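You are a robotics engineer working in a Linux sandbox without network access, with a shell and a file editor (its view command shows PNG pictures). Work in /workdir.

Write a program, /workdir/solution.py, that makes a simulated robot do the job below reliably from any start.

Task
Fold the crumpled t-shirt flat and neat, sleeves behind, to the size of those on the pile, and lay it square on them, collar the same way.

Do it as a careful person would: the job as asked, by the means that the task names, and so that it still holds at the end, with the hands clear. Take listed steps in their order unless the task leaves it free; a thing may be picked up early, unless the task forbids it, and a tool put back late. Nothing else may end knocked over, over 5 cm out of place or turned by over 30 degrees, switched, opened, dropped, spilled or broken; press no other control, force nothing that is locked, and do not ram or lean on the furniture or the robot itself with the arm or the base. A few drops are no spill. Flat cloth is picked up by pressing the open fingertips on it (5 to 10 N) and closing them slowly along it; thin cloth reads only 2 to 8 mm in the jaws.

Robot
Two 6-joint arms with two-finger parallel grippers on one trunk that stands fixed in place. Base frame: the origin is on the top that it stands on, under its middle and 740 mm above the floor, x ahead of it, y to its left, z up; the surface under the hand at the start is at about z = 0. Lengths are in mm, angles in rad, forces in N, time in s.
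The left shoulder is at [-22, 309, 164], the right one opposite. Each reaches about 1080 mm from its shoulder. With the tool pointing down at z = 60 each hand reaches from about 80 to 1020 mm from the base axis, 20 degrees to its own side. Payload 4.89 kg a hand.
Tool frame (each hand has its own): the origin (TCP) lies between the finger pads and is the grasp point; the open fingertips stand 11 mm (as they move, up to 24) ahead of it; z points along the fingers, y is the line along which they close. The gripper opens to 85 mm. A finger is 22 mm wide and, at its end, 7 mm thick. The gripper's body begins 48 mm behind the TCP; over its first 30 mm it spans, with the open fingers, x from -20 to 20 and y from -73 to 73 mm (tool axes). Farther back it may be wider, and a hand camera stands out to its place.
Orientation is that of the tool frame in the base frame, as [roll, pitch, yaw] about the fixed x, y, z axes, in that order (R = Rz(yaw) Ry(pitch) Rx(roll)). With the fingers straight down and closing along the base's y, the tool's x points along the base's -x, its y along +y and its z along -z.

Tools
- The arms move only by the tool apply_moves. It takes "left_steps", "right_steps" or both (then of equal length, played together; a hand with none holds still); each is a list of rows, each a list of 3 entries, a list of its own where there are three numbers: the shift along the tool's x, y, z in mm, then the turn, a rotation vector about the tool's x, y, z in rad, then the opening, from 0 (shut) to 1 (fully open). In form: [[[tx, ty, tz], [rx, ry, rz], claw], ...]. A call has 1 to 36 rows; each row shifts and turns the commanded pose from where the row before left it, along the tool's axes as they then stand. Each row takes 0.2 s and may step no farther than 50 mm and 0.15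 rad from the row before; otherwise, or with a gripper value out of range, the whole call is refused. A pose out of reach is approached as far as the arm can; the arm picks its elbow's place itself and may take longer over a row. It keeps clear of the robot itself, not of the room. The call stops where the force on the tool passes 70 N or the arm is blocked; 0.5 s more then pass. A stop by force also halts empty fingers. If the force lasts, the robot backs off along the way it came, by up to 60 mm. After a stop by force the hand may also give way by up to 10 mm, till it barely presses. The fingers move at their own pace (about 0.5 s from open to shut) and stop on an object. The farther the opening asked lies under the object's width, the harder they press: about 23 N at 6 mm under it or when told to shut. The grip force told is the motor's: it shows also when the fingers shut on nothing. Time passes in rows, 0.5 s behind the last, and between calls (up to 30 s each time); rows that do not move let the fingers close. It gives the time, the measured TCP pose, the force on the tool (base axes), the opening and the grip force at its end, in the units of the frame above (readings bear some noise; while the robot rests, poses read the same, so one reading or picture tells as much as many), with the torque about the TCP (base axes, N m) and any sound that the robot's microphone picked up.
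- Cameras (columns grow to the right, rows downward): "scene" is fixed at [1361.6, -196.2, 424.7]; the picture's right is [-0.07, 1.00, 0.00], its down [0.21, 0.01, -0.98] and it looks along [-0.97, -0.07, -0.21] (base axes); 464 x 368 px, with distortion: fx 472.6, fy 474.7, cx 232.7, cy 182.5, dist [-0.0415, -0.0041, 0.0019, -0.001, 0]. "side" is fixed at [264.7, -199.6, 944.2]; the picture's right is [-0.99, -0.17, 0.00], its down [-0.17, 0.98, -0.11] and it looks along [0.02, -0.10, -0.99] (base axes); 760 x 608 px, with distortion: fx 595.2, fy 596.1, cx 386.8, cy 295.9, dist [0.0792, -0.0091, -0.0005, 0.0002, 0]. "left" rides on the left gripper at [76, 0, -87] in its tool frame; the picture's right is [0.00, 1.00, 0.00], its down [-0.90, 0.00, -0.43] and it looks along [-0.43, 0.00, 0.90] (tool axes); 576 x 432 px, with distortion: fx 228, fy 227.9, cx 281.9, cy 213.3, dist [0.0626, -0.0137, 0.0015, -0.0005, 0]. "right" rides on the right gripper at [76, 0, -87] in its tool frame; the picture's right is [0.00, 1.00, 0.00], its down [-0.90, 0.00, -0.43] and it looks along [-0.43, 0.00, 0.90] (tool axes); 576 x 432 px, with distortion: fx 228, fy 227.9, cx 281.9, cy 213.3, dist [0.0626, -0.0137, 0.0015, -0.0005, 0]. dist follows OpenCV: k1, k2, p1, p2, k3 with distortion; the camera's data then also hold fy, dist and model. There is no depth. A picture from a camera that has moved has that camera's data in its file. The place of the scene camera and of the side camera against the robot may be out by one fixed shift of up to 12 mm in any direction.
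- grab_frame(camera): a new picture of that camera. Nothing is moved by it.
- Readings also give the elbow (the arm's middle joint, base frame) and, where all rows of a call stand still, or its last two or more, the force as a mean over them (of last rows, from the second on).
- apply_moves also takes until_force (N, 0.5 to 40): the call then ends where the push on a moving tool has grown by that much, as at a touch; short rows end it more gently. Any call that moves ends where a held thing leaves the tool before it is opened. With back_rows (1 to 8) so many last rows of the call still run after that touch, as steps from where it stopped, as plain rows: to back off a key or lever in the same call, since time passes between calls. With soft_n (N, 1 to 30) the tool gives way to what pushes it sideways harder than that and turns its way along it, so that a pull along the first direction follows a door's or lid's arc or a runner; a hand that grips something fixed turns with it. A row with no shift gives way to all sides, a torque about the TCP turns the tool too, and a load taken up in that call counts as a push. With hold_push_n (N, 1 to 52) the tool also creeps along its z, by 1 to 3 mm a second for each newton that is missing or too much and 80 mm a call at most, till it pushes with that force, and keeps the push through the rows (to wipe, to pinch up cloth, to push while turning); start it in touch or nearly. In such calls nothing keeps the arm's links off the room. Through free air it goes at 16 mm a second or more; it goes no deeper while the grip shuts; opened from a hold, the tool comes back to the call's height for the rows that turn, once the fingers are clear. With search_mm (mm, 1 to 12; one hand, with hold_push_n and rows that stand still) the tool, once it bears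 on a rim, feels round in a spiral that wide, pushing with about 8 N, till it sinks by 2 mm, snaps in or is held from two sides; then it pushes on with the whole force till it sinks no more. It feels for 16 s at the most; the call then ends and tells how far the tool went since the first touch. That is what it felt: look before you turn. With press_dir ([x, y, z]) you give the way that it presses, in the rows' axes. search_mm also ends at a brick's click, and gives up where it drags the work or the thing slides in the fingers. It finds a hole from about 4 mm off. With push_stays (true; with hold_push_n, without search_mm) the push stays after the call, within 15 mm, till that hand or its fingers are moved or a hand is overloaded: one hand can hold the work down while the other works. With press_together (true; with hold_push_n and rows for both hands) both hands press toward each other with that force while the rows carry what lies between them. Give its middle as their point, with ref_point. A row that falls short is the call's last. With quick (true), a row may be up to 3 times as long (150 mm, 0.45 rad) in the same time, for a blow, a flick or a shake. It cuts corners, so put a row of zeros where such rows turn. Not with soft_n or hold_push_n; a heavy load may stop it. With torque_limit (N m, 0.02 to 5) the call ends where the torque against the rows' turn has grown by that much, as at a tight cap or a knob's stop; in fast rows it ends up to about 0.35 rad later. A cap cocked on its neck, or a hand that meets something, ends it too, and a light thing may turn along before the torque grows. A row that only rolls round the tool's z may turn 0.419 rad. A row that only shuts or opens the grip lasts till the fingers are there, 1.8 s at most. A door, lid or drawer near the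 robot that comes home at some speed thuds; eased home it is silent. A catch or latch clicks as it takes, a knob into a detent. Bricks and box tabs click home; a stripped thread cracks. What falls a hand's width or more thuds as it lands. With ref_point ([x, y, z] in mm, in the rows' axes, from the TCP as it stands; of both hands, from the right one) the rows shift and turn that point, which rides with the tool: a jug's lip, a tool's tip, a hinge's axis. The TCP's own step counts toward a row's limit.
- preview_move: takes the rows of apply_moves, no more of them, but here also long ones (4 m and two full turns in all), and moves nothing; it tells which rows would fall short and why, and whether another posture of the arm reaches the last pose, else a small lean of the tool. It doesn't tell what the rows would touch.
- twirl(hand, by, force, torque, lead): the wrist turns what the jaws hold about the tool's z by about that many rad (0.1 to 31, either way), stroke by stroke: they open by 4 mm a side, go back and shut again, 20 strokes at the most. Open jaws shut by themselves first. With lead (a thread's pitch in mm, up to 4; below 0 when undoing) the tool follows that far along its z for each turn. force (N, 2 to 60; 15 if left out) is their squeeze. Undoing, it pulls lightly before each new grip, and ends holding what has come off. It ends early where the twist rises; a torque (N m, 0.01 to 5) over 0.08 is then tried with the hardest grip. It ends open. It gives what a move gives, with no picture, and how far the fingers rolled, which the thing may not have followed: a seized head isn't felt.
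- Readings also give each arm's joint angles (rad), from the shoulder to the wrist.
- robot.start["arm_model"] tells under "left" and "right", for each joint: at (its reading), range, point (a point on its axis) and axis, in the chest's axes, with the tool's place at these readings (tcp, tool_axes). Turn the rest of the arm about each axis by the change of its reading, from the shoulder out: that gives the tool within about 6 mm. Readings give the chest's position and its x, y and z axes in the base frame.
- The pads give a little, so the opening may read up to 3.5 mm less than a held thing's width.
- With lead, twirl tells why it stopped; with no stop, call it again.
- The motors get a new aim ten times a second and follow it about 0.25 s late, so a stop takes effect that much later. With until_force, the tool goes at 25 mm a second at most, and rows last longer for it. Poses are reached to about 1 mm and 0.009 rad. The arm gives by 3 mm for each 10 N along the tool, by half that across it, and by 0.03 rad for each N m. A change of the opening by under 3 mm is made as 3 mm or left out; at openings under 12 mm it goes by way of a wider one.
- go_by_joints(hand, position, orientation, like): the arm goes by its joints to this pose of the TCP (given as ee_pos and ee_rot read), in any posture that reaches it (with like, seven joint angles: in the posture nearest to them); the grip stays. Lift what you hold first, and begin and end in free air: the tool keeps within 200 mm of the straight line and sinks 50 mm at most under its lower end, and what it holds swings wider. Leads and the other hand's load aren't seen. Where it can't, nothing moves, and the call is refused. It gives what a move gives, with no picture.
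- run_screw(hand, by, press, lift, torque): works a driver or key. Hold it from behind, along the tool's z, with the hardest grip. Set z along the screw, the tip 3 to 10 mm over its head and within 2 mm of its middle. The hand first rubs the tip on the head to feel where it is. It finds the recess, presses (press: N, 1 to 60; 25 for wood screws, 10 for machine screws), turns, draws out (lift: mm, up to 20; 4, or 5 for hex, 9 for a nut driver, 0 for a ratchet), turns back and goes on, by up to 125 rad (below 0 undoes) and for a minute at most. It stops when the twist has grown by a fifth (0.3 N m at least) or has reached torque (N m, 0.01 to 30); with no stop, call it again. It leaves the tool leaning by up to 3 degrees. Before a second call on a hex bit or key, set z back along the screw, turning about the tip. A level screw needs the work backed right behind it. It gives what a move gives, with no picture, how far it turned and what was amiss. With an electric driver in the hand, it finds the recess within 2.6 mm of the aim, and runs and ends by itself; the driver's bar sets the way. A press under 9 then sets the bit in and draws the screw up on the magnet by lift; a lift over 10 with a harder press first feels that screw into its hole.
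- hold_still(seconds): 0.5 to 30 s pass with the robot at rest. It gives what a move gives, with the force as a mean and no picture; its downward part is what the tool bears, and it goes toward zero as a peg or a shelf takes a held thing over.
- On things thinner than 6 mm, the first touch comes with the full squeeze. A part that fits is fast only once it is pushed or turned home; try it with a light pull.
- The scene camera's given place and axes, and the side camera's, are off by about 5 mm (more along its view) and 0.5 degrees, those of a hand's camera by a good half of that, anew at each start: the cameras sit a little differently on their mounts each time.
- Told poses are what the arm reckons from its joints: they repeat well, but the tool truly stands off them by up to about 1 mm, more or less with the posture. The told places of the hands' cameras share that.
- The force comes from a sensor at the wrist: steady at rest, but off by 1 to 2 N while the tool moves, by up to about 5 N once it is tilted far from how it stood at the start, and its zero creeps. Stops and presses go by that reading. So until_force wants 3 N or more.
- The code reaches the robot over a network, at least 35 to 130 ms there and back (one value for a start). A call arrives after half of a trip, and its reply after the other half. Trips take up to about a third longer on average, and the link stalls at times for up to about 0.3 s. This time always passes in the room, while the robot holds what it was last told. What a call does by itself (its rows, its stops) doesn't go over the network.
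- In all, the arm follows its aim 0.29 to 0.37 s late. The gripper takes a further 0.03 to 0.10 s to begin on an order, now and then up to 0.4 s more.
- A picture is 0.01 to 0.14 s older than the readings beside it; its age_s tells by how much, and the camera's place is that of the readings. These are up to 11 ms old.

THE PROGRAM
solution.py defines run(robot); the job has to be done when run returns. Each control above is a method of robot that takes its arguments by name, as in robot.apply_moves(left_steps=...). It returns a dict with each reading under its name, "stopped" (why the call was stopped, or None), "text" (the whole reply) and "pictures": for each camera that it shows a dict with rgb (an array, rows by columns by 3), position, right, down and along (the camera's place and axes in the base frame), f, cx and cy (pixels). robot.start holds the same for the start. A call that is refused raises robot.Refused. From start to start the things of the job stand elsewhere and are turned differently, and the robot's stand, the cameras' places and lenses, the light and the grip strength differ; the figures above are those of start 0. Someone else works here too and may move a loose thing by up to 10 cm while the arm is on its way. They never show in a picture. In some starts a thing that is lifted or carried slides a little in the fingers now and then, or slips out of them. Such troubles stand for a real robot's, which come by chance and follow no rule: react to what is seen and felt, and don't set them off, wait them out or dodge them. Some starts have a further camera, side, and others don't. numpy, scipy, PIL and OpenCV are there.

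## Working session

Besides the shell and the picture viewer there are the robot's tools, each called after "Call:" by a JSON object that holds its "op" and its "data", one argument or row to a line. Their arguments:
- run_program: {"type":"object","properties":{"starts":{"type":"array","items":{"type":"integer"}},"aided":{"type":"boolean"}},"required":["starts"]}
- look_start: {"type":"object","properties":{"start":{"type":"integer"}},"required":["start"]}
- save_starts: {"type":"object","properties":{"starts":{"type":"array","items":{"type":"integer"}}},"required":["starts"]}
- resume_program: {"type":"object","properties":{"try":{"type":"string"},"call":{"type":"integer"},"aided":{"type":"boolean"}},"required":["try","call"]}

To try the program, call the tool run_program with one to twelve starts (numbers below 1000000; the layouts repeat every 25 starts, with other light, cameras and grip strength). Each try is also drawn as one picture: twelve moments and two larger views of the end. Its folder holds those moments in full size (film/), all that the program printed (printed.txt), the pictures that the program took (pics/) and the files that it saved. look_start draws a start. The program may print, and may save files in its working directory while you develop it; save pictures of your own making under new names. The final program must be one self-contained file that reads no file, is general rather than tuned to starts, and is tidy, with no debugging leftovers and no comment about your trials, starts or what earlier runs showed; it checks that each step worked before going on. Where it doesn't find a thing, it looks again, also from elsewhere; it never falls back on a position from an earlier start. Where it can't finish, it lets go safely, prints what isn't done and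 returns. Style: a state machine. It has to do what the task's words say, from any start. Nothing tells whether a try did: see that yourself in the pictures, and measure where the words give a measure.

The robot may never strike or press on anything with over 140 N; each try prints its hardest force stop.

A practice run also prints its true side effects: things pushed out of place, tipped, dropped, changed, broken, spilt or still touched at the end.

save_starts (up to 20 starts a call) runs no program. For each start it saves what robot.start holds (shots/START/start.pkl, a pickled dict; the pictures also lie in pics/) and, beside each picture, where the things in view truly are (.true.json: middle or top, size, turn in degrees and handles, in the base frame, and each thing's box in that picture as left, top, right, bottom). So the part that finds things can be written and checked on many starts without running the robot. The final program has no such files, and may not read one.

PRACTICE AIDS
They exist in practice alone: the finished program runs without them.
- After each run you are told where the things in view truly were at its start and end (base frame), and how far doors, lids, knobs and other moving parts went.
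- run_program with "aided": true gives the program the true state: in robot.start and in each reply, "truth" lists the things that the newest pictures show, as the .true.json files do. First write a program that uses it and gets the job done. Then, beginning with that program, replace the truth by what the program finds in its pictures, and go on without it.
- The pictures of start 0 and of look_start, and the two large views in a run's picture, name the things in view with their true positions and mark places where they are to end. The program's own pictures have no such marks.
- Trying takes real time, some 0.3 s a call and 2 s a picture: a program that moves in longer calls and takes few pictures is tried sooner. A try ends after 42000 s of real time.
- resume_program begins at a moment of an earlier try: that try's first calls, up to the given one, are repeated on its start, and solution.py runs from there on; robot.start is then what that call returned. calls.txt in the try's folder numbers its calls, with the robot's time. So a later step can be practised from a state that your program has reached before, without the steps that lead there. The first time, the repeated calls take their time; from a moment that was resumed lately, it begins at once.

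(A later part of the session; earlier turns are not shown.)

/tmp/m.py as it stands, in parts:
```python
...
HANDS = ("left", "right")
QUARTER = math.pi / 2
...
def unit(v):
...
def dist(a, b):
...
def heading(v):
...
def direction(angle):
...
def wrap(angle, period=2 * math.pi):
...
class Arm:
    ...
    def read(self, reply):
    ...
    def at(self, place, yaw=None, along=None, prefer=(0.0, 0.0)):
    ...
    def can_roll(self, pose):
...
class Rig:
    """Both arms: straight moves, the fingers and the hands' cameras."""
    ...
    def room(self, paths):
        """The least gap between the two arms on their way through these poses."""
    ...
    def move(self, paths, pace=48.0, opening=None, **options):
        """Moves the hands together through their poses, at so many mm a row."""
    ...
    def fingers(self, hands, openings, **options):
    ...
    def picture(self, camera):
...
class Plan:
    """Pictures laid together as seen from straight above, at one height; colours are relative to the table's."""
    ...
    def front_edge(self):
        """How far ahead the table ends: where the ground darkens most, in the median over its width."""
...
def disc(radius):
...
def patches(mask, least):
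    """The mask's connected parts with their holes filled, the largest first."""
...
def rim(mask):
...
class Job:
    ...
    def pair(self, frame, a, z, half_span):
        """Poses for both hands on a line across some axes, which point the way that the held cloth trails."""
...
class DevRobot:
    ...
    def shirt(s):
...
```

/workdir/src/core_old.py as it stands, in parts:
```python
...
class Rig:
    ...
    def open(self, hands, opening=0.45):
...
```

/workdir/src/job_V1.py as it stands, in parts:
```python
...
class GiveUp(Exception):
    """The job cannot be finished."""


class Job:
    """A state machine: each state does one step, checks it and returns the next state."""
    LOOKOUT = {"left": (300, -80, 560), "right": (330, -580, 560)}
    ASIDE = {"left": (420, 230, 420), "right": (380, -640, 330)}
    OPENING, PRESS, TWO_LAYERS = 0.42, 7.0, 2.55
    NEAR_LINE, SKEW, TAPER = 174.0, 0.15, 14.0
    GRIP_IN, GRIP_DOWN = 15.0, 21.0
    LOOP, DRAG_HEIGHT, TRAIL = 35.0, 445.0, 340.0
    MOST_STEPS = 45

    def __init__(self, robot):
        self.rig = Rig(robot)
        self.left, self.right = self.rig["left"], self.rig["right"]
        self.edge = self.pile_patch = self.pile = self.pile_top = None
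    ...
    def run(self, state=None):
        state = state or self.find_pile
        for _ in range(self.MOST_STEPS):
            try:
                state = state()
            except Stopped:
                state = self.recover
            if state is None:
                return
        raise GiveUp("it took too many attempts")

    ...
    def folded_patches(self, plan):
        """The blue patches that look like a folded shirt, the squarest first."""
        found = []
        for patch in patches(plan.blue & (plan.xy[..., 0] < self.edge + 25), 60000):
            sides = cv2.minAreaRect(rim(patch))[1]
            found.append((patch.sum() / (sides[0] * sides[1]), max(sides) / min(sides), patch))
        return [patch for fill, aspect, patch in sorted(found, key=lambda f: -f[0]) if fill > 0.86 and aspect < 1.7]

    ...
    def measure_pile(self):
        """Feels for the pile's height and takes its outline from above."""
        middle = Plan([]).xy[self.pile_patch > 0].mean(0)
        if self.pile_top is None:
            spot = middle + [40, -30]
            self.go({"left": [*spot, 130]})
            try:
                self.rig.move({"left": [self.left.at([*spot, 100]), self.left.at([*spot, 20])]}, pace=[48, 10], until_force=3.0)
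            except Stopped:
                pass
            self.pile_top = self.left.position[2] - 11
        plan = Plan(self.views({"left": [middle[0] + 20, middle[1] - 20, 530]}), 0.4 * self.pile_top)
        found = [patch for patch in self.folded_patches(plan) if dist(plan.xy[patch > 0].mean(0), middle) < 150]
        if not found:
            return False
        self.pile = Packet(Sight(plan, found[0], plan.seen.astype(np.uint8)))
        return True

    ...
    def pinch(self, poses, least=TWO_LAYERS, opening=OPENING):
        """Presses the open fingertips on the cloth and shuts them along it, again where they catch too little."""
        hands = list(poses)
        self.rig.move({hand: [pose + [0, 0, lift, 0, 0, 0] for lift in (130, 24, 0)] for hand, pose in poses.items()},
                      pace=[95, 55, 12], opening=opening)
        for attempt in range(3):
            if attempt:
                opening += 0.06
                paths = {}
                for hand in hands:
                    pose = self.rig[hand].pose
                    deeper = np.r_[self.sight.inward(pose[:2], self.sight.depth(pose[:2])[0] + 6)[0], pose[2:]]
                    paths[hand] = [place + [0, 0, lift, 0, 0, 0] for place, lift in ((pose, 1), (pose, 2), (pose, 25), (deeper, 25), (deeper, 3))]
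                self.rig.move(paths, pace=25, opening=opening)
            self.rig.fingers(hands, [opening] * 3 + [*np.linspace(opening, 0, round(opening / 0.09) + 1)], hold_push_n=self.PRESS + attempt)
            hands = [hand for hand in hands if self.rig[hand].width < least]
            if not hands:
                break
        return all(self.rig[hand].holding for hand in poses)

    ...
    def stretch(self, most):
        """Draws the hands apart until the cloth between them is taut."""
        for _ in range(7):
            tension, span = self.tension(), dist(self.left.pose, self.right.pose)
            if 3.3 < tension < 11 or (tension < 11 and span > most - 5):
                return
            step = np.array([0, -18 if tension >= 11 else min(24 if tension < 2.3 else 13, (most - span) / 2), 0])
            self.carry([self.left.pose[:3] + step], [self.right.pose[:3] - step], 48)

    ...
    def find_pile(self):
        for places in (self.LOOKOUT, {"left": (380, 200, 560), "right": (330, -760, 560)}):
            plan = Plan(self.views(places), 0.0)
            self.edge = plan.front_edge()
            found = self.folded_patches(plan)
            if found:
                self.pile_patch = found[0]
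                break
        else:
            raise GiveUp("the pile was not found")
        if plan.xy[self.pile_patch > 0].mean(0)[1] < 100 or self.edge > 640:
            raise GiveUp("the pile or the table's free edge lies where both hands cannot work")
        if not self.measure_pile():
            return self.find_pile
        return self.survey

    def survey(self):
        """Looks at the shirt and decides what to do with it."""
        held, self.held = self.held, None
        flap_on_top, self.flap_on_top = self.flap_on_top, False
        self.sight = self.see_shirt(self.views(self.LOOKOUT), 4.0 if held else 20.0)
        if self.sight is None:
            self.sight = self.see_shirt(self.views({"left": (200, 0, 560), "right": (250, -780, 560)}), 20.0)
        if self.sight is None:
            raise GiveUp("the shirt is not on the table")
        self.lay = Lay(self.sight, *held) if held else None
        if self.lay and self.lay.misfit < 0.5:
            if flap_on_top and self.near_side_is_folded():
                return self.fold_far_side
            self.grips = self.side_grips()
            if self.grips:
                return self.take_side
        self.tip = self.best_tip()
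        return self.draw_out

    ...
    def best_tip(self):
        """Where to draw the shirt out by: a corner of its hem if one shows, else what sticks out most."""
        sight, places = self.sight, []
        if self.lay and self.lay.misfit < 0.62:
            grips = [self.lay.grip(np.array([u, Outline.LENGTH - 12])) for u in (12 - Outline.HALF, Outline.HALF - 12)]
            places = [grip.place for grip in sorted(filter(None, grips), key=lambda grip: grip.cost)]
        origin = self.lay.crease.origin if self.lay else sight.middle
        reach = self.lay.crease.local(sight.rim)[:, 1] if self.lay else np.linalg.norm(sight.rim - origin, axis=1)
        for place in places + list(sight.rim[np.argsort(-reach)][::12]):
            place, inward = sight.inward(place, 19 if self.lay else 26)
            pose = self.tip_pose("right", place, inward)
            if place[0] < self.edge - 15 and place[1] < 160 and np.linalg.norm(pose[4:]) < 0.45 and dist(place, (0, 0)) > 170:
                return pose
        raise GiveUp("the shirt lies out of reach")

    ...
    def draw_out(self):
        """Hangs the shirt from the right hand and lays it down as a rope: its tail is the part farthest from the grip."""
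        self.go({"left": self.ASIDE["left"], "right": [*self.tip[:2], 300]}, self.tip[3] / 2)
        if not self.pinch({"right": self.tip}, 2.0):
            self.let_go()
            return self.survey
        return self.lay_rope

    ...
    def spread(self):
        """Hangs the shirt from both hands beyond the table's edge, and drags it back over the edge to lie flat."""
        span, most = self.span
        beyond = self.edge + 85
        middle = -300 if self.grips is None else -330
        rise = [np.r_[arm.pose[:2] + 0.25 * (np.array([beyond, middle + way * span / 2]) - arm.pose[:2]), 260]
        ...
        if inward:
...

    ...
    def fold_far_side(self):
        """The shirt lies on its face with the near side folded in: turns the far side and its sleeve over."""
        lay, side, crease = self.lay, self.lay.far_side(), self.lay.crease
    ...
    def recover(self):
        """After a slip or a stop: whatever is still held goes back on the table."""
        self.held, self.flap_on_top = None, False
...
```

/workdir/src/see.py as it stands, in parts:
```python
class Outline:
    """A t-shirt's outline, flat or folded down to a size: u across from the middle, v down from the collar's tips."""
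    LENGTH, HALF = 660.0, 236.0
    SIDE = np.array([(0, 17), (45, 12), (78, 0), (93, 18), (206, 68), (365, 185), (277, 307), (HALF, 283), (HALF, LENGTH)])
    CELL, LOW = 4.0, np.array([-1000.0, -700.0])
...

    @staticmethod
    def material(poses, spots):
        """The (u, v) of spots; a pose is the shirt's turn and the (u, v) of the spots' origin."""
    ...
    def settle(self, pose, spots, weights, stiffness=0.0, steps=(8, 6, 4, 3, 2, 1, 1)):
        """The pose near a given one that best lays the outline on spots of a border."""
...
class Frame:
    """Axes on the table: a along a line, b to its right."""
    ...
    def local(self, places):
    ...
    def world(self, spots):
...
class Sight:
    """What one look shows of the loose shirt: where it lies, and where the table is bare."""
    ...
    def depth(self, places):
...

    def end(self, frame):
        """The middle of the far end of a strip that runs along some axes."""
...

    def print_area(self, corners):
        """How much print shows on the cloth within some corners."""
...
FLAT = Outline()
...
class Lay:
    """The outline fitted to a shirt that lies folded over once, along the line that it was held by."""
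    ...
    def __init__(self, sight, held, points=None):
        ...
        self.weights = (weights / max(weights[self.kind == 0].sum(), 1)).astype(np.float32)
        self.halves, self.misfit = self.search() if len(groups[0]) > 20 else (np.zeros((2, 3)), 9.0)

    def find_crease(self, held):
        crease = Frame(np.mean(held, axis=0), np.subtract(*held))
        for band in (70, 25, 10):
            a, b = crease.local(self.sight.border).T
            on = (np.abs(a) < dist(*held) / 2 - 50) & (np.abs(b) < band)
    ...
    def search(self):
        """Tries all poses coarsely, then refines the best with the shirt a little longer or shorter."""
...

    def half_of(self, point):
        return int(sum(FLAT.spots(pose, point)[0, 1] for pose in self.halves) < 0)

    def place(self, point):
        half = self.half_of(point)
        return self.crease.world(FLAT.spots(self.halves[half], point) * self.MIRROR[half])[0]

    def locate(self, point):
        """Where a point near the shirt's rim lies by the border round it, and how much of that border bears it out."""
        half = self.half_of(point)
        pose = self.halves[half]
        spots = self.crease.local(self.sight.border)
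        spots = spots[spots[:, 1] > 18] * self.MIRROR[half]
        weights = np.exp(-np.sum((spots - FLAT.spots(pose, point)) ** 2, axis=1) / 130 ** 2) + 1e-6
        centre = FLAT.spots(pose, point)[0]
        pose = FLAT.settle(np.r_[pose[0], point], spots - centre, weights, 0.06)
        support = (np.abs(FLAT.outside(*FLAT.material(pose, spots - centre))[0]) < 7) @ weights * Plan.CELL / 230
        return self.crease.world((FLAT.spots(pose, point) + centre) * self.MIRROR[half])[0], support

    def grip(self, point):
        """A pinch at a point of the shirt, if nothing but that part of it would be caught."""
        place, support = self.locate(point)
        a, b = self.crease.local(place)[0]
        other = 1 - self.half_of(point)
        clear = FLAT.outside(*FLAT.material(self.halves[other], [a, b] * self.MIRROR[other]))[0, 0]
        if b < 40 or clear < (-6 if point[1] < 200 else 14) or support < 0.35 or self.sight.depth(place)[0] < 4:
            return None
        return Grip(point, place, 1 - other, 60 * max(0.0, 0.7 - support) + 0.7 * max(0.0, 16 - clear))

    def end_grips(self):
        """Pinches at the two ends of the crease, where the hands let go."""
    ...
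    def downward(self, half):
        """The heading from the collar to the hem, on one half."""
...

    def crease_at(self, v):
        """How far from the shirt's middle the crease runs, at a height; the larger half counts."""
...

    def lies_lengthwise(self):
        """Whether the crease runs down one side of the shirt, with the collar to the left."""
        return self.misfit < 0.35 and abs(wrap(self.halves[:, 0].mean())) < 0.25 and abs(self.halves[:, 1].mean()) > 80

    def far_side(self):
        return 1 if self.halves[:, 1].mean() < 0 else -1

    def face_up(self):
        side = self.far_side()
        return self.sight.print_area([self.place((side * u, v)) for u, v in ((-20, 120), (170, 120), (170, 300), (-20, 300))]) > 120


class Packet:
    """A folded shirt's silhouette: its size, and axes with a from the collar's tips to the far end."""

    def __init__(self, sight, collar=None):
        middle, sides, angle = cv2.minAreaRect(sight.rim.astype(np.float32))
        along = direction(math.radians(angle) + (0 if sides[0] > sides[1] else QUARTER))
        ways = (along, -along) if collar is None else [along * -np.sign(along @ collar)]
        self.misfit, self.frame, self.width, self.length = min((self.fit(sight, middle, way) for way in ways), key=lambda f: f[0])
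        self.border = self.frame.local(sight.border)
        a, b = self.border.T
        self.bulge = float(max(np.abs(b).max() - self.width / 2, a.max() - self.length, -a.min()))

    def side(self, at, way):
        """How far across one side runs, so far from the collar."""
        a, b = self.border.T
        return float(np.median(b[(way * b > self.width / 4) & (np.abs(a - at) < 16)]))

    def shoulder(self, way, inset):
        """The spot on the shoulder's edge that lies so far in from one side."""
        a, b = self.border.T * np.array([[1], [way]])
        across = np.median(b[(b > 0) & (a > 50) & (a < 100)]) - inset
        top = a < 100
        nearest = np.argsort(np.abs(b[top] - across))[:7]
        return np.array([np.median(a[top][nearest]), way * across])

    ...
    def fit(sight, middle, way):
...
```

View /workdir/view/a.png

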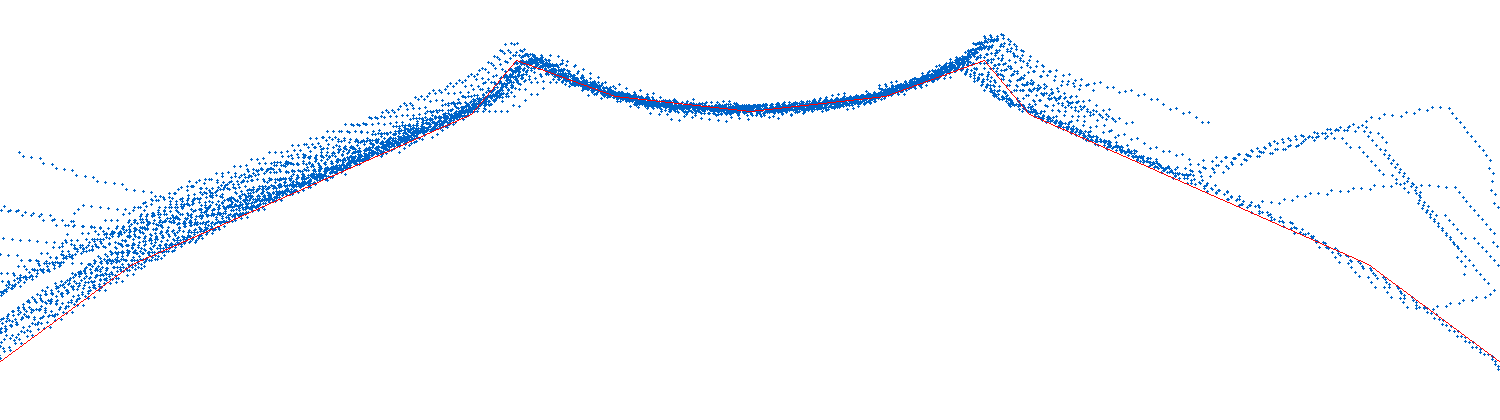

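```bash
cd /workdir; python - <<'E'
s=open('src/see.py').read()
a=s.index('    def half_of(self'); b=s.index('    def grip(self')
s=s[:a]+'''    def half_of(self, point):
        return int(sum(FLAT.spots(pose, point)[0, 1] for pose in self.halves) < 0)

    def place(self, point, pose=None):
        half = self.half_of(point)
        return self.crease.world(FLAT.spots(self.halves[half] if pose is None else pose, point) * self.MIRROR[half])[0]

    def fitted(self, point, shifts=(0,), stiffness=0.06):
        """The pose by the border round one point alone, and how much of that border bears it out."""
        half = self.half_of(point)
        by_collar = self.collar is not None and point[1] < 200 and half == self.half_of(Outline.NECK)
        pose = self.collar if by_collar else self.halves[half]
        centre = FLAT.spots(pose, point)[0]
        spots = self.crease.local(self.sight.border)
        spots = spots[spots[:, 1] > 18] * self.MIRROR[half] - centre
        if len(spots) == 0:
            return pose, 0.0
        weights = np.exp(-(np.sum(spots ** 2, axis=1) / 140 ** 2) ** 2) + 1e-6
        poses = [FLAT.settle(np.r_[pose[0], point] + [0, shift, 0], spots, weights, stiffness) for shift in shifts]
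        off = np.abs(FLAT.outside(*FLAT.material(poses, spots)))
        best = np.argmin(np.minimum(off, 12) @ weights)
        return np.r_[poses[best][0], np.ravel(FLAT.material(poses[best], -centre))], (off[best] < 7) @ weights * Plan.CELL / 250

    def locate(self, point):
        pose, support = self.fitted(point)
        return self.place(point, pose), support

'''+s[b:]
s=s.replace('''        self.halves, self.misfit = self.search() if len(groups[0]) > 20 else (np.zeros((2, 3)), 9.0)
''','''        self.halves, self.misfit = self.search() if len(groups[0]) > 20 else (np.zeros((2, 3)), 9.0)
        self.collar = None
        collar, support = self.fitted(Outline.NECK, range(-60, 61, 15), 0.0)
        if support > 0.65:
            self.collar = collar
''')
a=s.index('    def crease_at(self'); b=s.index('class Packet:')
s=s[:a]+'''    def lies_lengthwise(self):
        """Whether the crease runs down one side of the shirt, with the collar to the right."""
        return self.misfit < 0.45 and abs(wrap(self.halves[0, 0] - math.pi)) < 0.35 and abs(self.halves[:, 1].mean()) > 70

    def far_side(self):
        return 1 if self.halves[:, 1].mean() < 0 else -1

    def creases(self):
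        """How far from the shirt's middle a lengthwise crease runs, at the hem and at the shoulder."""
        hem, top = (self.fitted(point)[0] for point in ((self.far_side() * Outline.HALF, Outline.LENGTH), Outline.NECK))
        return np.array([abs(u - (v - at) * math.tan(turn)) for (turn, u, at), v in ((hem, 640), (top, 60))])

    def shows_print(self):
        chest = [self.place((u, v), self.halves[self.half_of((0, v))]) for u, v in ((-90, 130), (90, 130), (90, 290), (-90, 290))]
        return self.sight.print_area(chest) > 100


'''+s[b:]
s=s.replace("    LENGTH, HALF = 660.0, 236.0\n","    LENGTH, HALF, NECK = 660.0, 236.0, (0.0, 17.0)\n")
a=s.index('    def end(self, frame):'); b=s.index('    def print_area')
s=s[:a]+s[b:]
a=s.index('class Packet:'); b=s.index('    @staticmethod\n    def fit(')
s=s[:a]+'''class Packet:
    """A folded shirt's silhouette: its size, and axes with a from the collar's tips to the far end."""

    def __init__(self, sight, along=None):
        middle, sides, angle = cv2.minAreaRect(sight.rim.astype(np.float32))
        ways = [direction(math.radians(angle) + k * QUARTER) for k in range(4)]
        ways = ways[int(sides[0] < sides[1])::2] if along is None else [max(ways, key=lambda way: way @ along)]
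        self.misfit, self.frame, self.width, self.length = min((self.fit(sight, middle, way) for way in ways), key=lambda f: f[0])
        self.border = self.frame.local(sight.border)
        a, b = self.border.T
        self.bulge = float(max(np.abs(b).max() - self.width / 2, a.max() - self.length, -a.min()))

    def corners(self, end, inset):
        """The two spots on one end's edge that lie so far in from the sides, the one at +b first."""
        spots = []
        for way in (1, -1):
            a, b = self.border.T * np.array([[1], [way]])
            away = np.abs(a - end) - (Outline.top(self.width / 2) if end == 0 else 0)
            across = np.median(b[(b > self.width / 4) & (away > 20) & (away < 70)]) - inset
            nearest = np.argsort(np.abs(b[away < 70] - across))[:7]
            spots.append((np.median(a[away < 70][nearest]), way * across))
        return np.array(spots)

'''+s[b:]
open('src/see.py','w').write(s)
E
cat > src/job.py <<'E'


# ---------------------------------------------------------------- the job

class GiveUp(Exception):
    """The job cannot be finished."""


class Job:
    """A state machine: each state does one step, checks it and returns the next state.

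    The shirt is hung from two grips and dragged over the table's edge, till it lies on its face with the collar to
    the right and the near side folded in. Then the far side is turned in, the hem is laid on the shoulders, and the
    packet is hung by that end and laid on the pile the other way up."""
    LOOKOUT = {"left": (300, -80, 560), "right": (330, -580, 560)}
    ASIDE = {"left": (420, 300, 450), "right": (430, -600, 330)}
    OPENING, PRESS = 0.42, 7.0
    TWO_LAYERS, FOUR_LAYERS, BOTH_ENDS = 2.55, 4.6, 7.3
    NEAR_LINE, SKEW = (172.0, -420.0), 0.11
    EDGE_IN, SIDE_IN = 21.0, 20.0
    BOTH_HALVES = 643.0
    MOST_STEPS = 60

    def __init__(self, robot):
        self.rig = Rig(robot)
        self.left, self.right = self.rig["left"], self.rig["right"]
        self.edge = self.pile_patch = self.pile = self.pile_top = None
        self.sight = self.lay = self.packet = None
        self.tip = self.grips = self.poses = self.span = self.held = self.line = self.half_span = None
        self.face_up = None

    def run(self, state=None):
        state = state or self.find_pile
        for _ in range(self.MOST_STEPS):
            try:
                state = state()
            except Stopped:
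                state = self.recover
            if state is None:
                return
        raise GiveUp("it took too many attempts")

    # ---- looking

    def go(self, places, yaw=0.0):
        """Lifts empty hands and takes them to places, by a way round where they would meet."""
        paths = {}
        for hand, place in places.items():
            arm = self.rig[hand]
            here = arm.pose[:3]
            clear = np.r_[here[:2] + 0.3 * (np.array(place[:2]) - here[:2]), max(here[2], 200)]
            paths[hand] = [arm.at(np.r_[here[:2], max(here[2], 85)], prefer=arm.pose[4:]), arm.at(clear), arm.at(place, yaw)]
            if here[2] > 180:
                paths[hand] = paths[hand][2:]
        plans = [paths]
        if len(paths) == 2:
            first = {hand: path[:-2] for hand, path in paths.items()}
            wide = {hand: first[hand] + [self.outward(hand), path[-1]] for hand, path in paths.items()}
            plans += [wide] + [{**paths, hand: wide[hand]} for hand in HANDS]
            plans += [{**wide, hand: (first[hand] or [self.rig[hand].pose]) * 3 + paths[hand]} for hand in HANDS]
        self.rig.move(self.roomiest(plans), pace=95)

    def outward(self, hand):
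        arm = self.rig[hand]
        return arm.at([max(arm.pose[0], 380), arm.pose[1] + 90 * arm.side, max(arm.pose[2], 200)])

    def roomiest(self, plans):
        rooms = []
        for plan in plans:
            rooms.append(self.rig.room(plan))
            if rooms[-1] > 35:
                break
        return plans[int(np.argmax(rooms))]

    def views(self, places):
        self.go(places)
        return [self.rig.picture(hand) for hand in places]

    def folded_patches(self, plan):
        """The blue patches that look like a folded shirt, the squarest first."""
        found = []
        for patch in patches(plan.blue & (plan.xy[..., 0] < self.edge + 25), 60000):
            sides = cv2.minAreaRect(rim(patch))[1]
            found.append((patch.sum() / (sides[0] * sides[1]), max(sides) / min(sides), patch))
        return [patch for fill, aspect, patch in sorted(found, key=lambda f: -f[0]) if fill > 0.86 and aspect < 1.7]

    def see_shirt(self, views, z, right_of=math.inf):
        """What lies on the table beside the pile, taken to be at some height."""
        plan = Plan(views, z)
        was = plan.xy[self.pile_patch > 0].mean(0)
        for patch in self.folded_patches(plan):
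            if dist(plan.xy[patch > 0].mean(0), was) < 150 and abs(patch.sum() / self.pile_patch.sum() - 1) < 0.12:
                self.pile_patch = patch
        beyond = plan.xy[..., 0] - self.edge
        on_table = (beyond < -16) | ((beyond < 6) & ((plan.blue > 0) | (plan.colour[..., 1] > 0.78)))
        known = plan.seen & on_table & (plan.xy[..., 1] < right_of) & (cv2.dilate(self.pile_patch, disc(6)) == 0)
        found = patches(plan.blue & known, 3000)
        return Sight(plan, found[0], known.astype(np.uint8)) if found else None

    def measure_pile(self):
        """Feels for the pile's height and takes its outline from above."""
        middle = Plan([]).xy[self.pile_patch > 0].mean(0)
        if self.pile_top is None:
            spot = middle + [40, -30]
            self.go({"left": [*spot, 130]})
            try:
                self.rig.move({"left": [self.left.at([*spot, 100]), self.left.at([*spot, 20])]}, pace=[48, 10], until_force=3.0)
            except Stopped:
                pass
            self.pile_top = self.left.position[2] - 11
        plan = Plan(self.views({"left": [middle[0] + 20, middle[1] - 20, 530]}), 0.4 * self.pile_top)
        found = [patch for patch in self.folded_patches(plan) if dist(plan.xy[patch > 0].mean(0), middle) < 150]
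        if found:
            self.pile = Packet(Sight(plan, found[0], plan.seen.astype(np.uint8)))
        return bool(found)

    # ---- handling

    def pinch_pose(self, hand, place, yaw, z=30.0):
        return self.rig[hand].at([*place, z], yaw, along=direction(yaw))

    def tip_pose(self, hand, place, inward):
        pose = self.pinch_pose(hand, place, wrap(inward + 1.0, math.pi) - 1.0)
        return pose if self.rig[hand].can_roll(pose) else self.pinch_pose(hand, place, pose[3] + math.pi * -np.sign(pose[3]))

    def approach(self, poses):
        """The ways down to some poses: straight, or in low from farther out where the arms would meet."""
        straight = {hand: [pose + [0, 0, lift, 0, 0, 0] for lift in (130, 24, 0)] for hand, pose in poses.items()}
        low = {hand: [self.rig[hand].at([max(pose[0], 340), pose[1], 110], pose[3]), pose + [0, 0, 50, 0, 0, 0], pose]
               for hand, pose in poses.items()}
        return self.roomiest([straight, low])

    def pinch(self, poses, least=TWO_LAYERS, opening=OPENING):
        """Presses the open fingertips on the cloth and shuts them along it, again where they catch too little."""
        hands = list(poses)
        self.rig.move(self.approach(poses), pace=[95, 55, 12], opening=opening)
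        for attempt in range(3):
            if attempt:
                opening += 0.06
                paths = {}
                for hand in hands:
                    pose = self.rig[hand].pose
                    deeper = np.r_[self.sight.inward(pose[:2], self.sight.depth(pose[:2])[0] + 6)[0], pose[2:]]
                    paths[hand] = [place + [0, 0, lift, 0, 0, 0] for place, lift in ((pose, 1), (pose, 2), (pose, 25), (deeper, 25), (deeper, 3))]
                self.rig.move(paths, pace=25, opening=opening)
            self.rig.fingers(hands, [opening] * 3 + [*np.linspace(opening, 0, round(opening / 0.09) + 1)], hold_push_n=self.PRESS + attempt)
            hands = [hand for hand in hands if self.rig[hand].width < least]
            if not hands:
                break
        if all(self.rig[hand].holding for hand in poses):
            return True
        self.let_go(poses)
        return False

    def let_go(self, hands=HANDS):
        self.watch()
        self.rig.fingers(hands, [self.OPENING])

    def watch(self):
        pass

    def sweep(self, pairs, pace):
        self.rig.move(dict(zip(HANDS, zip(*pairs))), pace=pace)

    def lengthwise(self, left, right):
        """Poses for hands that hold the shirt along the table's edge."""
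        return [arm.at(place, -QUARTER, along=(1, 0)) for arm, place in ((self.left, left), (self.right, right))]

    def crosswise(self, frame, a, z):
        """Poses for hands that hold the two corners of one end, on a line across some axes."""
        along = wrap(heading(frame.along) - 2.0) + 2.0
        return [arm.at([*frame.world([a, way * self.half_span])[0], z], along + roll, along=frame.across)
                for arm, way, roll in ((self.left, 1, -3 * QUARTER), (self.right, -1, -QUARTER))]

    def pinch_corners(self, spots, least, opening=OPENING):
        left, right = self.packet.frame.world(spots)
        self.line, self.half_span = Frame((left + right) / 2, (left - right)[::-1] * [-1, 1]), dist(left, right) / 2
        caught = self.pinch(dict(zip(HANDS, self.crosswise(self.line, 0, 30))), least, opening)
        self.half_span = dist(self.left.pose, self.right.pose) / 2 + 3
        return caught

    def stretch(self, most):
        """Draws the hands apart until the cloth between them is taut."""
        for _ in range(7):
            left, right = self.left.pose[:3], self.right.pose[:3]
            tension, span = (self.right.force - self.left.force)[:2] @ unit((left - right)[:2]) / 2, dist(left, right)
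            if 3.3 < tension < 11 or (tension < 11 and span > most - 5):
                return
            step = np.array([0, -18 if tension >= 11 else min(24 if tension < 2.3 else 13, (most - span) / 2), 0])
            self.sweep([self.lengthwise(left + step, right - step)], 48)

    # ---- choosing grips

    def side_poses(self, hem, top):
        """The poses that pinch the hem and a shoulder across the shirt's length, if the arms can take them together."""
        line = wrap(heading(hem.place - top.place) - QUARTER)
        if max(top.place[0], hem.place[0]) > self.edge - 20 or hem.place[1] < -400 or dist(top.place, hem.place) < 300 or abs(line) > 1.6:
            return None
        poses = {hand: self.pinch_pose(hand, grip.place, np.clip(wrap(self.lay.downward(grip.half) - QUARTER), -1.5, 1.5) - QUARTER)
                 for hand, grip in zip(HANDS, (hem, top))}
        if any(np.linalg.norm(pose[4:]) > 0.65 or not self.rig[hand].can_roll(pose) for hand, pose in poses.items()):
            return None
        return poses if self.rig.room(self.approach(poses)) > 25 else None

    def choose_side(self):
        """Picks the best pinches on one shoulder and on the hem below it: on the line of the fold, if it lies open."""
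        lay, fold, corner, pairs = self.lay, self.pile.width / 2 + 3, np.array([Outline.HALF, Outline.LENGTH]), []
        lengthwise = lay.lies_lengthwise()
        for side in [lay.far_side()] if lengthwise else (1, -1):
            tops = [(u, Outline.top(u) + self.EDGE_IN) for u in (fold, fold - 30, 175, 205, 250, 300)]
            hems = [(u, Outline.LENGTH - self.EDGE_IN) for u in (216, 200, 180, fold, fold - 30)] + [(216, v) for v in (600, 560, 520)]
            tops, hems = ([grip for grip in (lay.grip(np.array([side * u, v])) for u, v in points) if grip] for points in (tops, hems))
            for grip in [] if lengthwise else lay.end_grips():
                if dist(grip.point, corner * [side, 1]) < 75:
                    hems.append(grip)
                elif side * grip.point[0] > 100 and grip.point[1] < Outline.top(grip.point[0]) + 50:
                    tops.append(grip)
            for top in tops:
                for hem in hems:
                    best = np.array([fold if lengthwise else 216, Outline.LENGTH])
                    off = abs(abs(top.point[0]) - fold) + np.abs(best - np.abs(hem.point)).sum()
                    pairs.append(((top.cost + hem.cost) * (0.2 if lengthwise else 1.0) + 0.6 * off, hem, top))
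        for _, hem, top in sorted(pairs, key=lambda pair: pair[0]):
            self.grips, self.poses = (hem, top), self.side_poses(hem, top)
            if self.poses:
                return True
        return False

    def choose_tip(self):
        """Picks where to draw the shirt out by: a corner of its hem if one shows, else what sticks out most."""
        sight, places = self.sight, []
        if self.lay and self.lay.misfit < 0.62:
            grips = [self.lay.grip(np.array([u, Outline.LENGTH - 12])) for u in (12 - Outline.HALF, Outline.HALF - 12)]
            places = [grip.place for grip in sorted(filter(None, grips), key=lambda grip: grip.cost)]
        reach = self.lay.crease.local(sight.rim)[:, 1] if self.lay else np.linalg.norm(sight.rim - sight.middle, axis=1)
        for place in places + list(sight.rim[np.argsort(-reach)][::12]):
            place, inward = sight.inward(place, 19 if self.lay else 26)
            self.tip = self.tip_pose("right", place, inward)
            if place[0] < self.edge - 15 and place[1] < 160 and np.linalg.norm(self.tip[4:]) < 0.45 and dist(place, (0, 0)) > 170:
                return
        raise GiveUp("the shirt lies out of reach")

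    # ---- states: from a heap to a flat shirt

    def find_pile(self):
        for places in (self.LOOKOUT, {"left": (380, 200, 560), "right": (330, -760, 560)}):
            plan = Plan(self.views(places), 0.0)
            self.edge = plan.front_edge()
            found = self.folded_patches(plan)
            if found:
                self.pile_patch = found[0]
                break
        else:
            raise GiveUp("the pile was not found")
        if plan.xy[self.pile_patch > 0].mean(0)[1] < 100 or self.edge > 640:
            raise GiveUp("the pile or the table's free edge lies where both hands cannot work")
        return self.survey if self.measure_pile() else self.find_pile

    def survey(self):
        """Looks at the shirt and decides what to do with it."""
        held, self.held = self.held, None
        expected, self.face_up = self.face_up, None
        self.sight = self.see_shirt(self.views(self.LOOKOUT), 4.0 if held else 20.0)
        if self.sight is None:
            self.sight = self.see_shirt(self.views({"left": (200, 0, 560), "right": (250, -780, 560)}), 20.0)
        if self.sight is None:
            raise GiveUp("the shirt is not on the table")
        self.lay = lay = Lay(self.sight, *held) if held else None
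        if lay and lay.lies_lengthwise():
            self.face_up = lay.shows_print() or bool(expected)
            if expected is False and not self.face_up and np.abs(lay.creases() - self.pile.width / 2).max() < 24:
                return self.fold_far_side
        if lay and lay.misfit < 0.52 and self.choose_side():
            return self.take_side
        self.face_up = None
        self.choose_tip()
        return self.draw_out

    def draw_out(self):
        """Takes a tip of the shirt with the right hand."""
        self.go({"left": self.ASIDE["left"], "right": [*self.tip[:2], 300]}, self.tip[3] / 2)
        return self.lay_rope if self.pinch({"right": self.tip}, 2.0) else self.survey

    def lay_rope(self):
        """Hangs the shirt from the right hand and lays it down as a rope: its tail is the part farthest from the grip."""
        right = self.right
        rise = np.r_[(right.pose[:2] + [400, -300]) / 2, max(right.pose[2], 380)]
        self.rig.move({"left": [self.left.at(self.ASIDE["left"])],
                       "right": [right.at(rise), right.at([420, -690, 860], -QUARTER)]}, pace=80)
        self.rig.move({"right": [right.at([405, -650, 760]), right.at([380, -60, 170]), right.at([380, 10, 40])]}, pace=60)
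        self.let_go(["right"])
        return self.take_ends

    def take_ends(self):
        """Pinches the rope's head with the left hand and its tail with the right."""
        head = self.right.pose[:2]
        self.sight = sight = self.see_shirt(self.views(self.LOOKOUT), 10.0)
        if sight is None:
            return self.survey
        tail = sight.rim[np.argmax(np.linalg.norm(sight.rim - head, axis=1))]
        head = sight.rim[np.argmax(np.linalg.norm(sight.rim - tail, axis=1))]
        poses = {}
        for hand, end in zip(HANDS, (head, tail)):
            place, inward = sight.inward(end, 17 if hand == "right" else 13)
            poses[hand] = self.tip_pose(hand, np.minimum(place, (self.edge - 18, math.inf)), inward)
        if poses["left"][1] < max(poses["right"][1] + 300, -400) or not self.pinch(poses, 2.0):
            return self.survey
        self.span, self.grips = (dist(*poses.values()) + 10, 800), None
        return self.spread

    def take_side(self):
        """Pinches the hem and a shoulder on one side of the shirt."""
        hem, top = self.grips
        if not self.pinch(self.poses):
            self.held = self.lay.crease.world(self.lay.held), self.lay.points
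            self.face_up = self.face_up or None
            return self.survey
        length, apart = dist(top.point, hem.point), dist(top.place, hem.place)
        self.span = (apart + 12, apart + 30) if abs(length - apart) < 25 else (length - 5, length + 58)
        self.face_up = None if self.face_up is None else not self.face_up
        return self.spread

    def spread(self):
        """Hangs the shirt from both hands beyond the table's edge, and drags it back over the edge to lie flat."""
        span, most = self.span
        beyond, last = self.edge + 85, self.face_up is False
        hung = [np.array([beyond - 30, -350 + way * span / 2, 570]) for way in (1, -1)]
        rise = [arm.at([*(0.75 * arm.pose[:2] + 0.25 * place[:2]), 260], 0.75 * arm.pose[3] - 0.25 * QUARTER)
                for arm, place in zip((self.left, self.right), hung)]
        self.sweep([rise, self.lengthwise(*hung)], 75)
        self.stretch(most)
        span = dist(self.left.pose, self.right.pose)
        line = Frame(self.NEAR_LINE, direction(QUARTER + (-self.SKEW if last else self.SKEW)))
        first = 250 if last else span / 2 + 30
        ends = line.world([(first, 0), (first + 5 - span, 0)])
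        outside = [np.array([beyond, ends[0, 1] + (-35 if last else 35) - back]) for back in (0, span)]
        self.sweep([self.lengthwise(*([*place, 490] for place in outside)),
                    self.lengthwise(*([*(place - [20, 0]), 70] for place in outside)),
                    self.lengthwise(*([*(end + 90 * line.across), 44] for end in ends)),
                    self.lengthwise(*([*(end + 20 * line.across), 38] for end in ends)),
                    self.lengthwise(*([*end, 37] for end in ends))], [70, 70, 42 if last else 52, 24, 10])
        self.let_go()
        self.held = ends, self.grips and np.abs([grip.point for grip in self.grips])
        return self.survey

    # ---- states: folding

    def fold_far_side(self):
        """The shirt lies on its face with the near side folded in: turns the far side and its sleeve over."""
        lay, side, crease = self.lay, self.lay.far_side(), self.lay.crease
        corners = (lay.locate(np.array([side * u, Outline.LENGTH - self.EDGE_IN]))[0] for u in range(220, 150, -4))
        sleeves = (lay.locate(np.array([side * u, Outline.top(u) + 30]))[0] for u in range(310, 200, -7))
        places = [next((place for place in row if place[0] < self.edge - 18), None) for row in (corners, sleeves)]
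        if any(place is None for place in places) or not self.pinch(
                {hand: self.pinch_pose(hand, place, heading(-crease.along)) for hand, place in zip(HANDS, places)}):
            self.held = crease.world(lay.held), lay.points
            self.face_up = None
            return self.survey
        width = self.pile.width - 2 + 0.4 * (lay.creases()[1] - self.pile.width / 2)
        paths = {}
        for arm in (self.left, self.right):
            end = crease.world(crease.local(arm.pose[:2]) * [1, -1] + [7 * arm.side, 2 * width + 22])[0]
            back = arm.pose[:2] - end
            paths[arm.name] = [arm.at([*(end + back * (1 + math.cos(t)) / 2), 38 + 0.42 * np.linalg.norm(back) * math.sin(t)],
                                      prefer=unit(back) * 0.45 * t / math.pi) for t in np.linspace(0, math.pi, 6)[1:]]
        self.rig.move(paths, pace=35)
        self.let_go()
        self.face_up = None
        return self.take_hem

    def take_hem(self):
        """Checks the long strip that the shirt now is, and pinches the two corners of its hem."""
        self.sight = self.see_shirt(self.views(self.LOOKOUT), 8.0)
        self.packet = strip = Packet(self.sight, self.lay.crease.along)
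        if not self.is_neat(Outline.LENGTH + 8):
            return self.survey
        if not self.pinch_corners(strip.corners(strip.length, self.SIDE_IN) - [self.EDGE_IN, 0], self.FOUR_LAYERS):
            return self.take_hem
        return self.fold_across

    def is_neat(self, length):
        packet = self.packet
        return abs(packet.width - self.pile.width) < 22 and packet.bulge < 22 and abs(packet.length - length) < 24

    def fold_across(self):
        """Draws the strip to the middle of the table, its collar trailing, and lays the hem back on the shoulders."""
        turn = Frame((self.edge - 150, 170), (0, 1))
        self.sweep([self.crosswise(Frame(self.line.origin + [25, 0], self.line.along), 15, 110), self.crosswise(turn, -270, 260),
                    self.crosswise(turn, 0, 300), self.crosswise(turn, -130, 310)], [30, 40, 40, 35])
        self.sight = self.see_shirt([self.rig.picture(hand) for hand in HANDS], 8.0, right_of=-110)
        collar = Packet(self.sight, turn.along).frame
        axis = Frame(collar.origin, collar.along + unit(turn.origin - collar.origin))
        length = self.pile.length - 6
        radius = self.BOTH_HALVES - length - self.EDGE_IN
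        arc = [(t, radius * (1 - 0.08 * math.sin(2 * t))) for t in np.linspace(0, QUARTER, 7)[1:]]
        self.sweep([self.crosswise(axis, length - r * math.sin(t), 42 + r * math.cos(t)) for t, r in arc], [35] * 5 + [24])
        self.let_go()
        self.line = axis
        return self.take_packet

    def take_packet(self):
        """Checks the packet that the shirt now is, and pinches its shoulders and the hem that lies on them."""
        middle = self.line.world([self.pile.length / 2, 0])[0]
        self.go({"left": [*middle, 450], "right": self.ASIDE["right"]})
        self.measure_pile()
        self.sight = self.see_shirt(self.views({"left": [middle[0] + 20, middle[1], 530]}), 10.0)
        self.packet = packet = Packet(self.sight, self.line.along)
        if not self.is_neat(self.pile.length):
            return self.survey
        spots = packet.corners(0, self.SIDE_IN + 2)
        outer, inner = spots[:, 0].mean() + 6, 2 * packet.length - self.BOTH_HALVES + 20
        gap = np.clip(inner - outer, 42, 58)
        self.below_collar = max(outer + gap / 2, inner - gap / 2)
        spots[:, 0] = self.below_collar
        if not self.pinch_corners(spots, self.BOTH_ENDS, gap / 85):
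            return self.take_packet
        return self.stack

    def stack(self):
        """Hangs the packet over the pile's far end and lays it down, face up and the collar last."""
        pile, line = self.pile, self.line
        over = Frame(pile.frame.origin, -pile.frame.along)
        hang = self.packet.length - self.below_collar
        goal = (pile.length - self.packet.length) / 2 + self.below_collar
        fold, high = goal + hang, self.pile_top + hang + 8
        between = Frame((line.world([200, 0])[0] + over.world([-fold, 0])[0]) / 2, line.along + over.along)
        self.sweep([self.crosswise(line, 25, 130), self.crosswise(line, 110, 270), self.crosswise(line, 220, high + 45),
                    self.crosswise(between, 0, high + 45), self.crosswise(over, -fold, high + 40),
                    self.crosswise(over, -fold - 25, high + 25)], [30, 40, 40, 35, 35, 12])
        self.watch()
        way = ((fold + 25, high), (fold - 25, high - 25), (fold - 80, high - 70), (goal + 55, self.pile_top + 70), (goal, self.pile_top + 40))
        self.sweep([self.crosswise(over, -a, z) for a, z in way], [15, 20, 25, 28, 16])
        self.let_go()
        return self.inspect

    def inspect(self):
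        middle = self.pile.frame.world([self.pile.length / 2, 0])[0]
        self.go({"left": [middle[0] + 20, middle[1] - 20, 530], "right": [470, -150, 330]})
        self.rig.picture("left")
        return None

    def recover(self):
        """After a slip or a stop: whatever is still held goes back on the table."""
        self.held = self.face_up = None
        if self.right.holding:
            self.let_go(["left"])
            self.go({"left": self.ASIDE["left"]})
            return self.lay_rope
        self.let_go(["right"])
        if self.left.holding:
            self.go({"right": self.ASIDE["right"]})
            left = self.left
            self.rig.move({"left": [left.at([*left.pose[:2], max(left.pose[2], 420)]), left.at([400, -20, 780]), left.at([380, -330, 130])]}, pace=60)
        self.let_go(["left"])
        return self.survey
E
```

```text
(no output)
```

```bash
cd /workdir; ls; ls src tools runs | head -120; wc -l src/*.py
```

```text
pics
runs
shots
solution.py
src
start0
tools
view
runs:
004_start0
005_start0
005_start1
005_start2
006_start0
007_start0
007_start1
007_start10
007_start11
007_start12
007_start2
007_start3
007_start4
007_start5
007_start6
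007_start8
007_start9
008_start0
008_start1
008_start10
008_start11
008_start12
008_start2
008_start3
008_start4
008_start5
008_start6
008_start8
008_start9
009_start12
010_start8
011_start12
012_start12
013_start12
014_start12
015_start12
016_start13
016_start14
016_start15
016_start16
016_start17
016_start18
016_start19
016_start20
016_start21
016_start22
016_start23
016_start24
017_start12
018_start12

src:
base0.py
core.py
core_old.py
dev.py
e1.py
e2.py
e3.py
e4.py
e5.py
e6.py
e7.py
e8.py
e9.py
job.py
job_P.py
job_P2.py
job_T.py
job_V1.py
see.py
see_V1.py

tools:
fin.py
geo.py
kin.py
lays.py
lib.py
mock.py
mock2.py
mock3.py
sheet.py
show.py
t10.py
t11.py
t12.py
t13.py
t14.py
t15.py
t16.py
t7.py
t8.py
t9.py
vs.py
z.py
    59 src/base0.py
   349 src/core.py
   298 src/core_old.py
    93 src/dev.py
    16 src/e1.py
    34 src/e2.py
    18 src/e3.py
   104 src/e4.py
    22 src/e5.py
    25 src/e6.py
    24 src/e7.py
    35 src/e8.py
    23 src/e9.py
   455 src/job.py
   444 src/job_P.py
   439 src/job_P2.py
   465 src/job_T.py
   471 src/job_V1.py
   263 src/see.py
   253 src/see_V1.py
  3890 total
```

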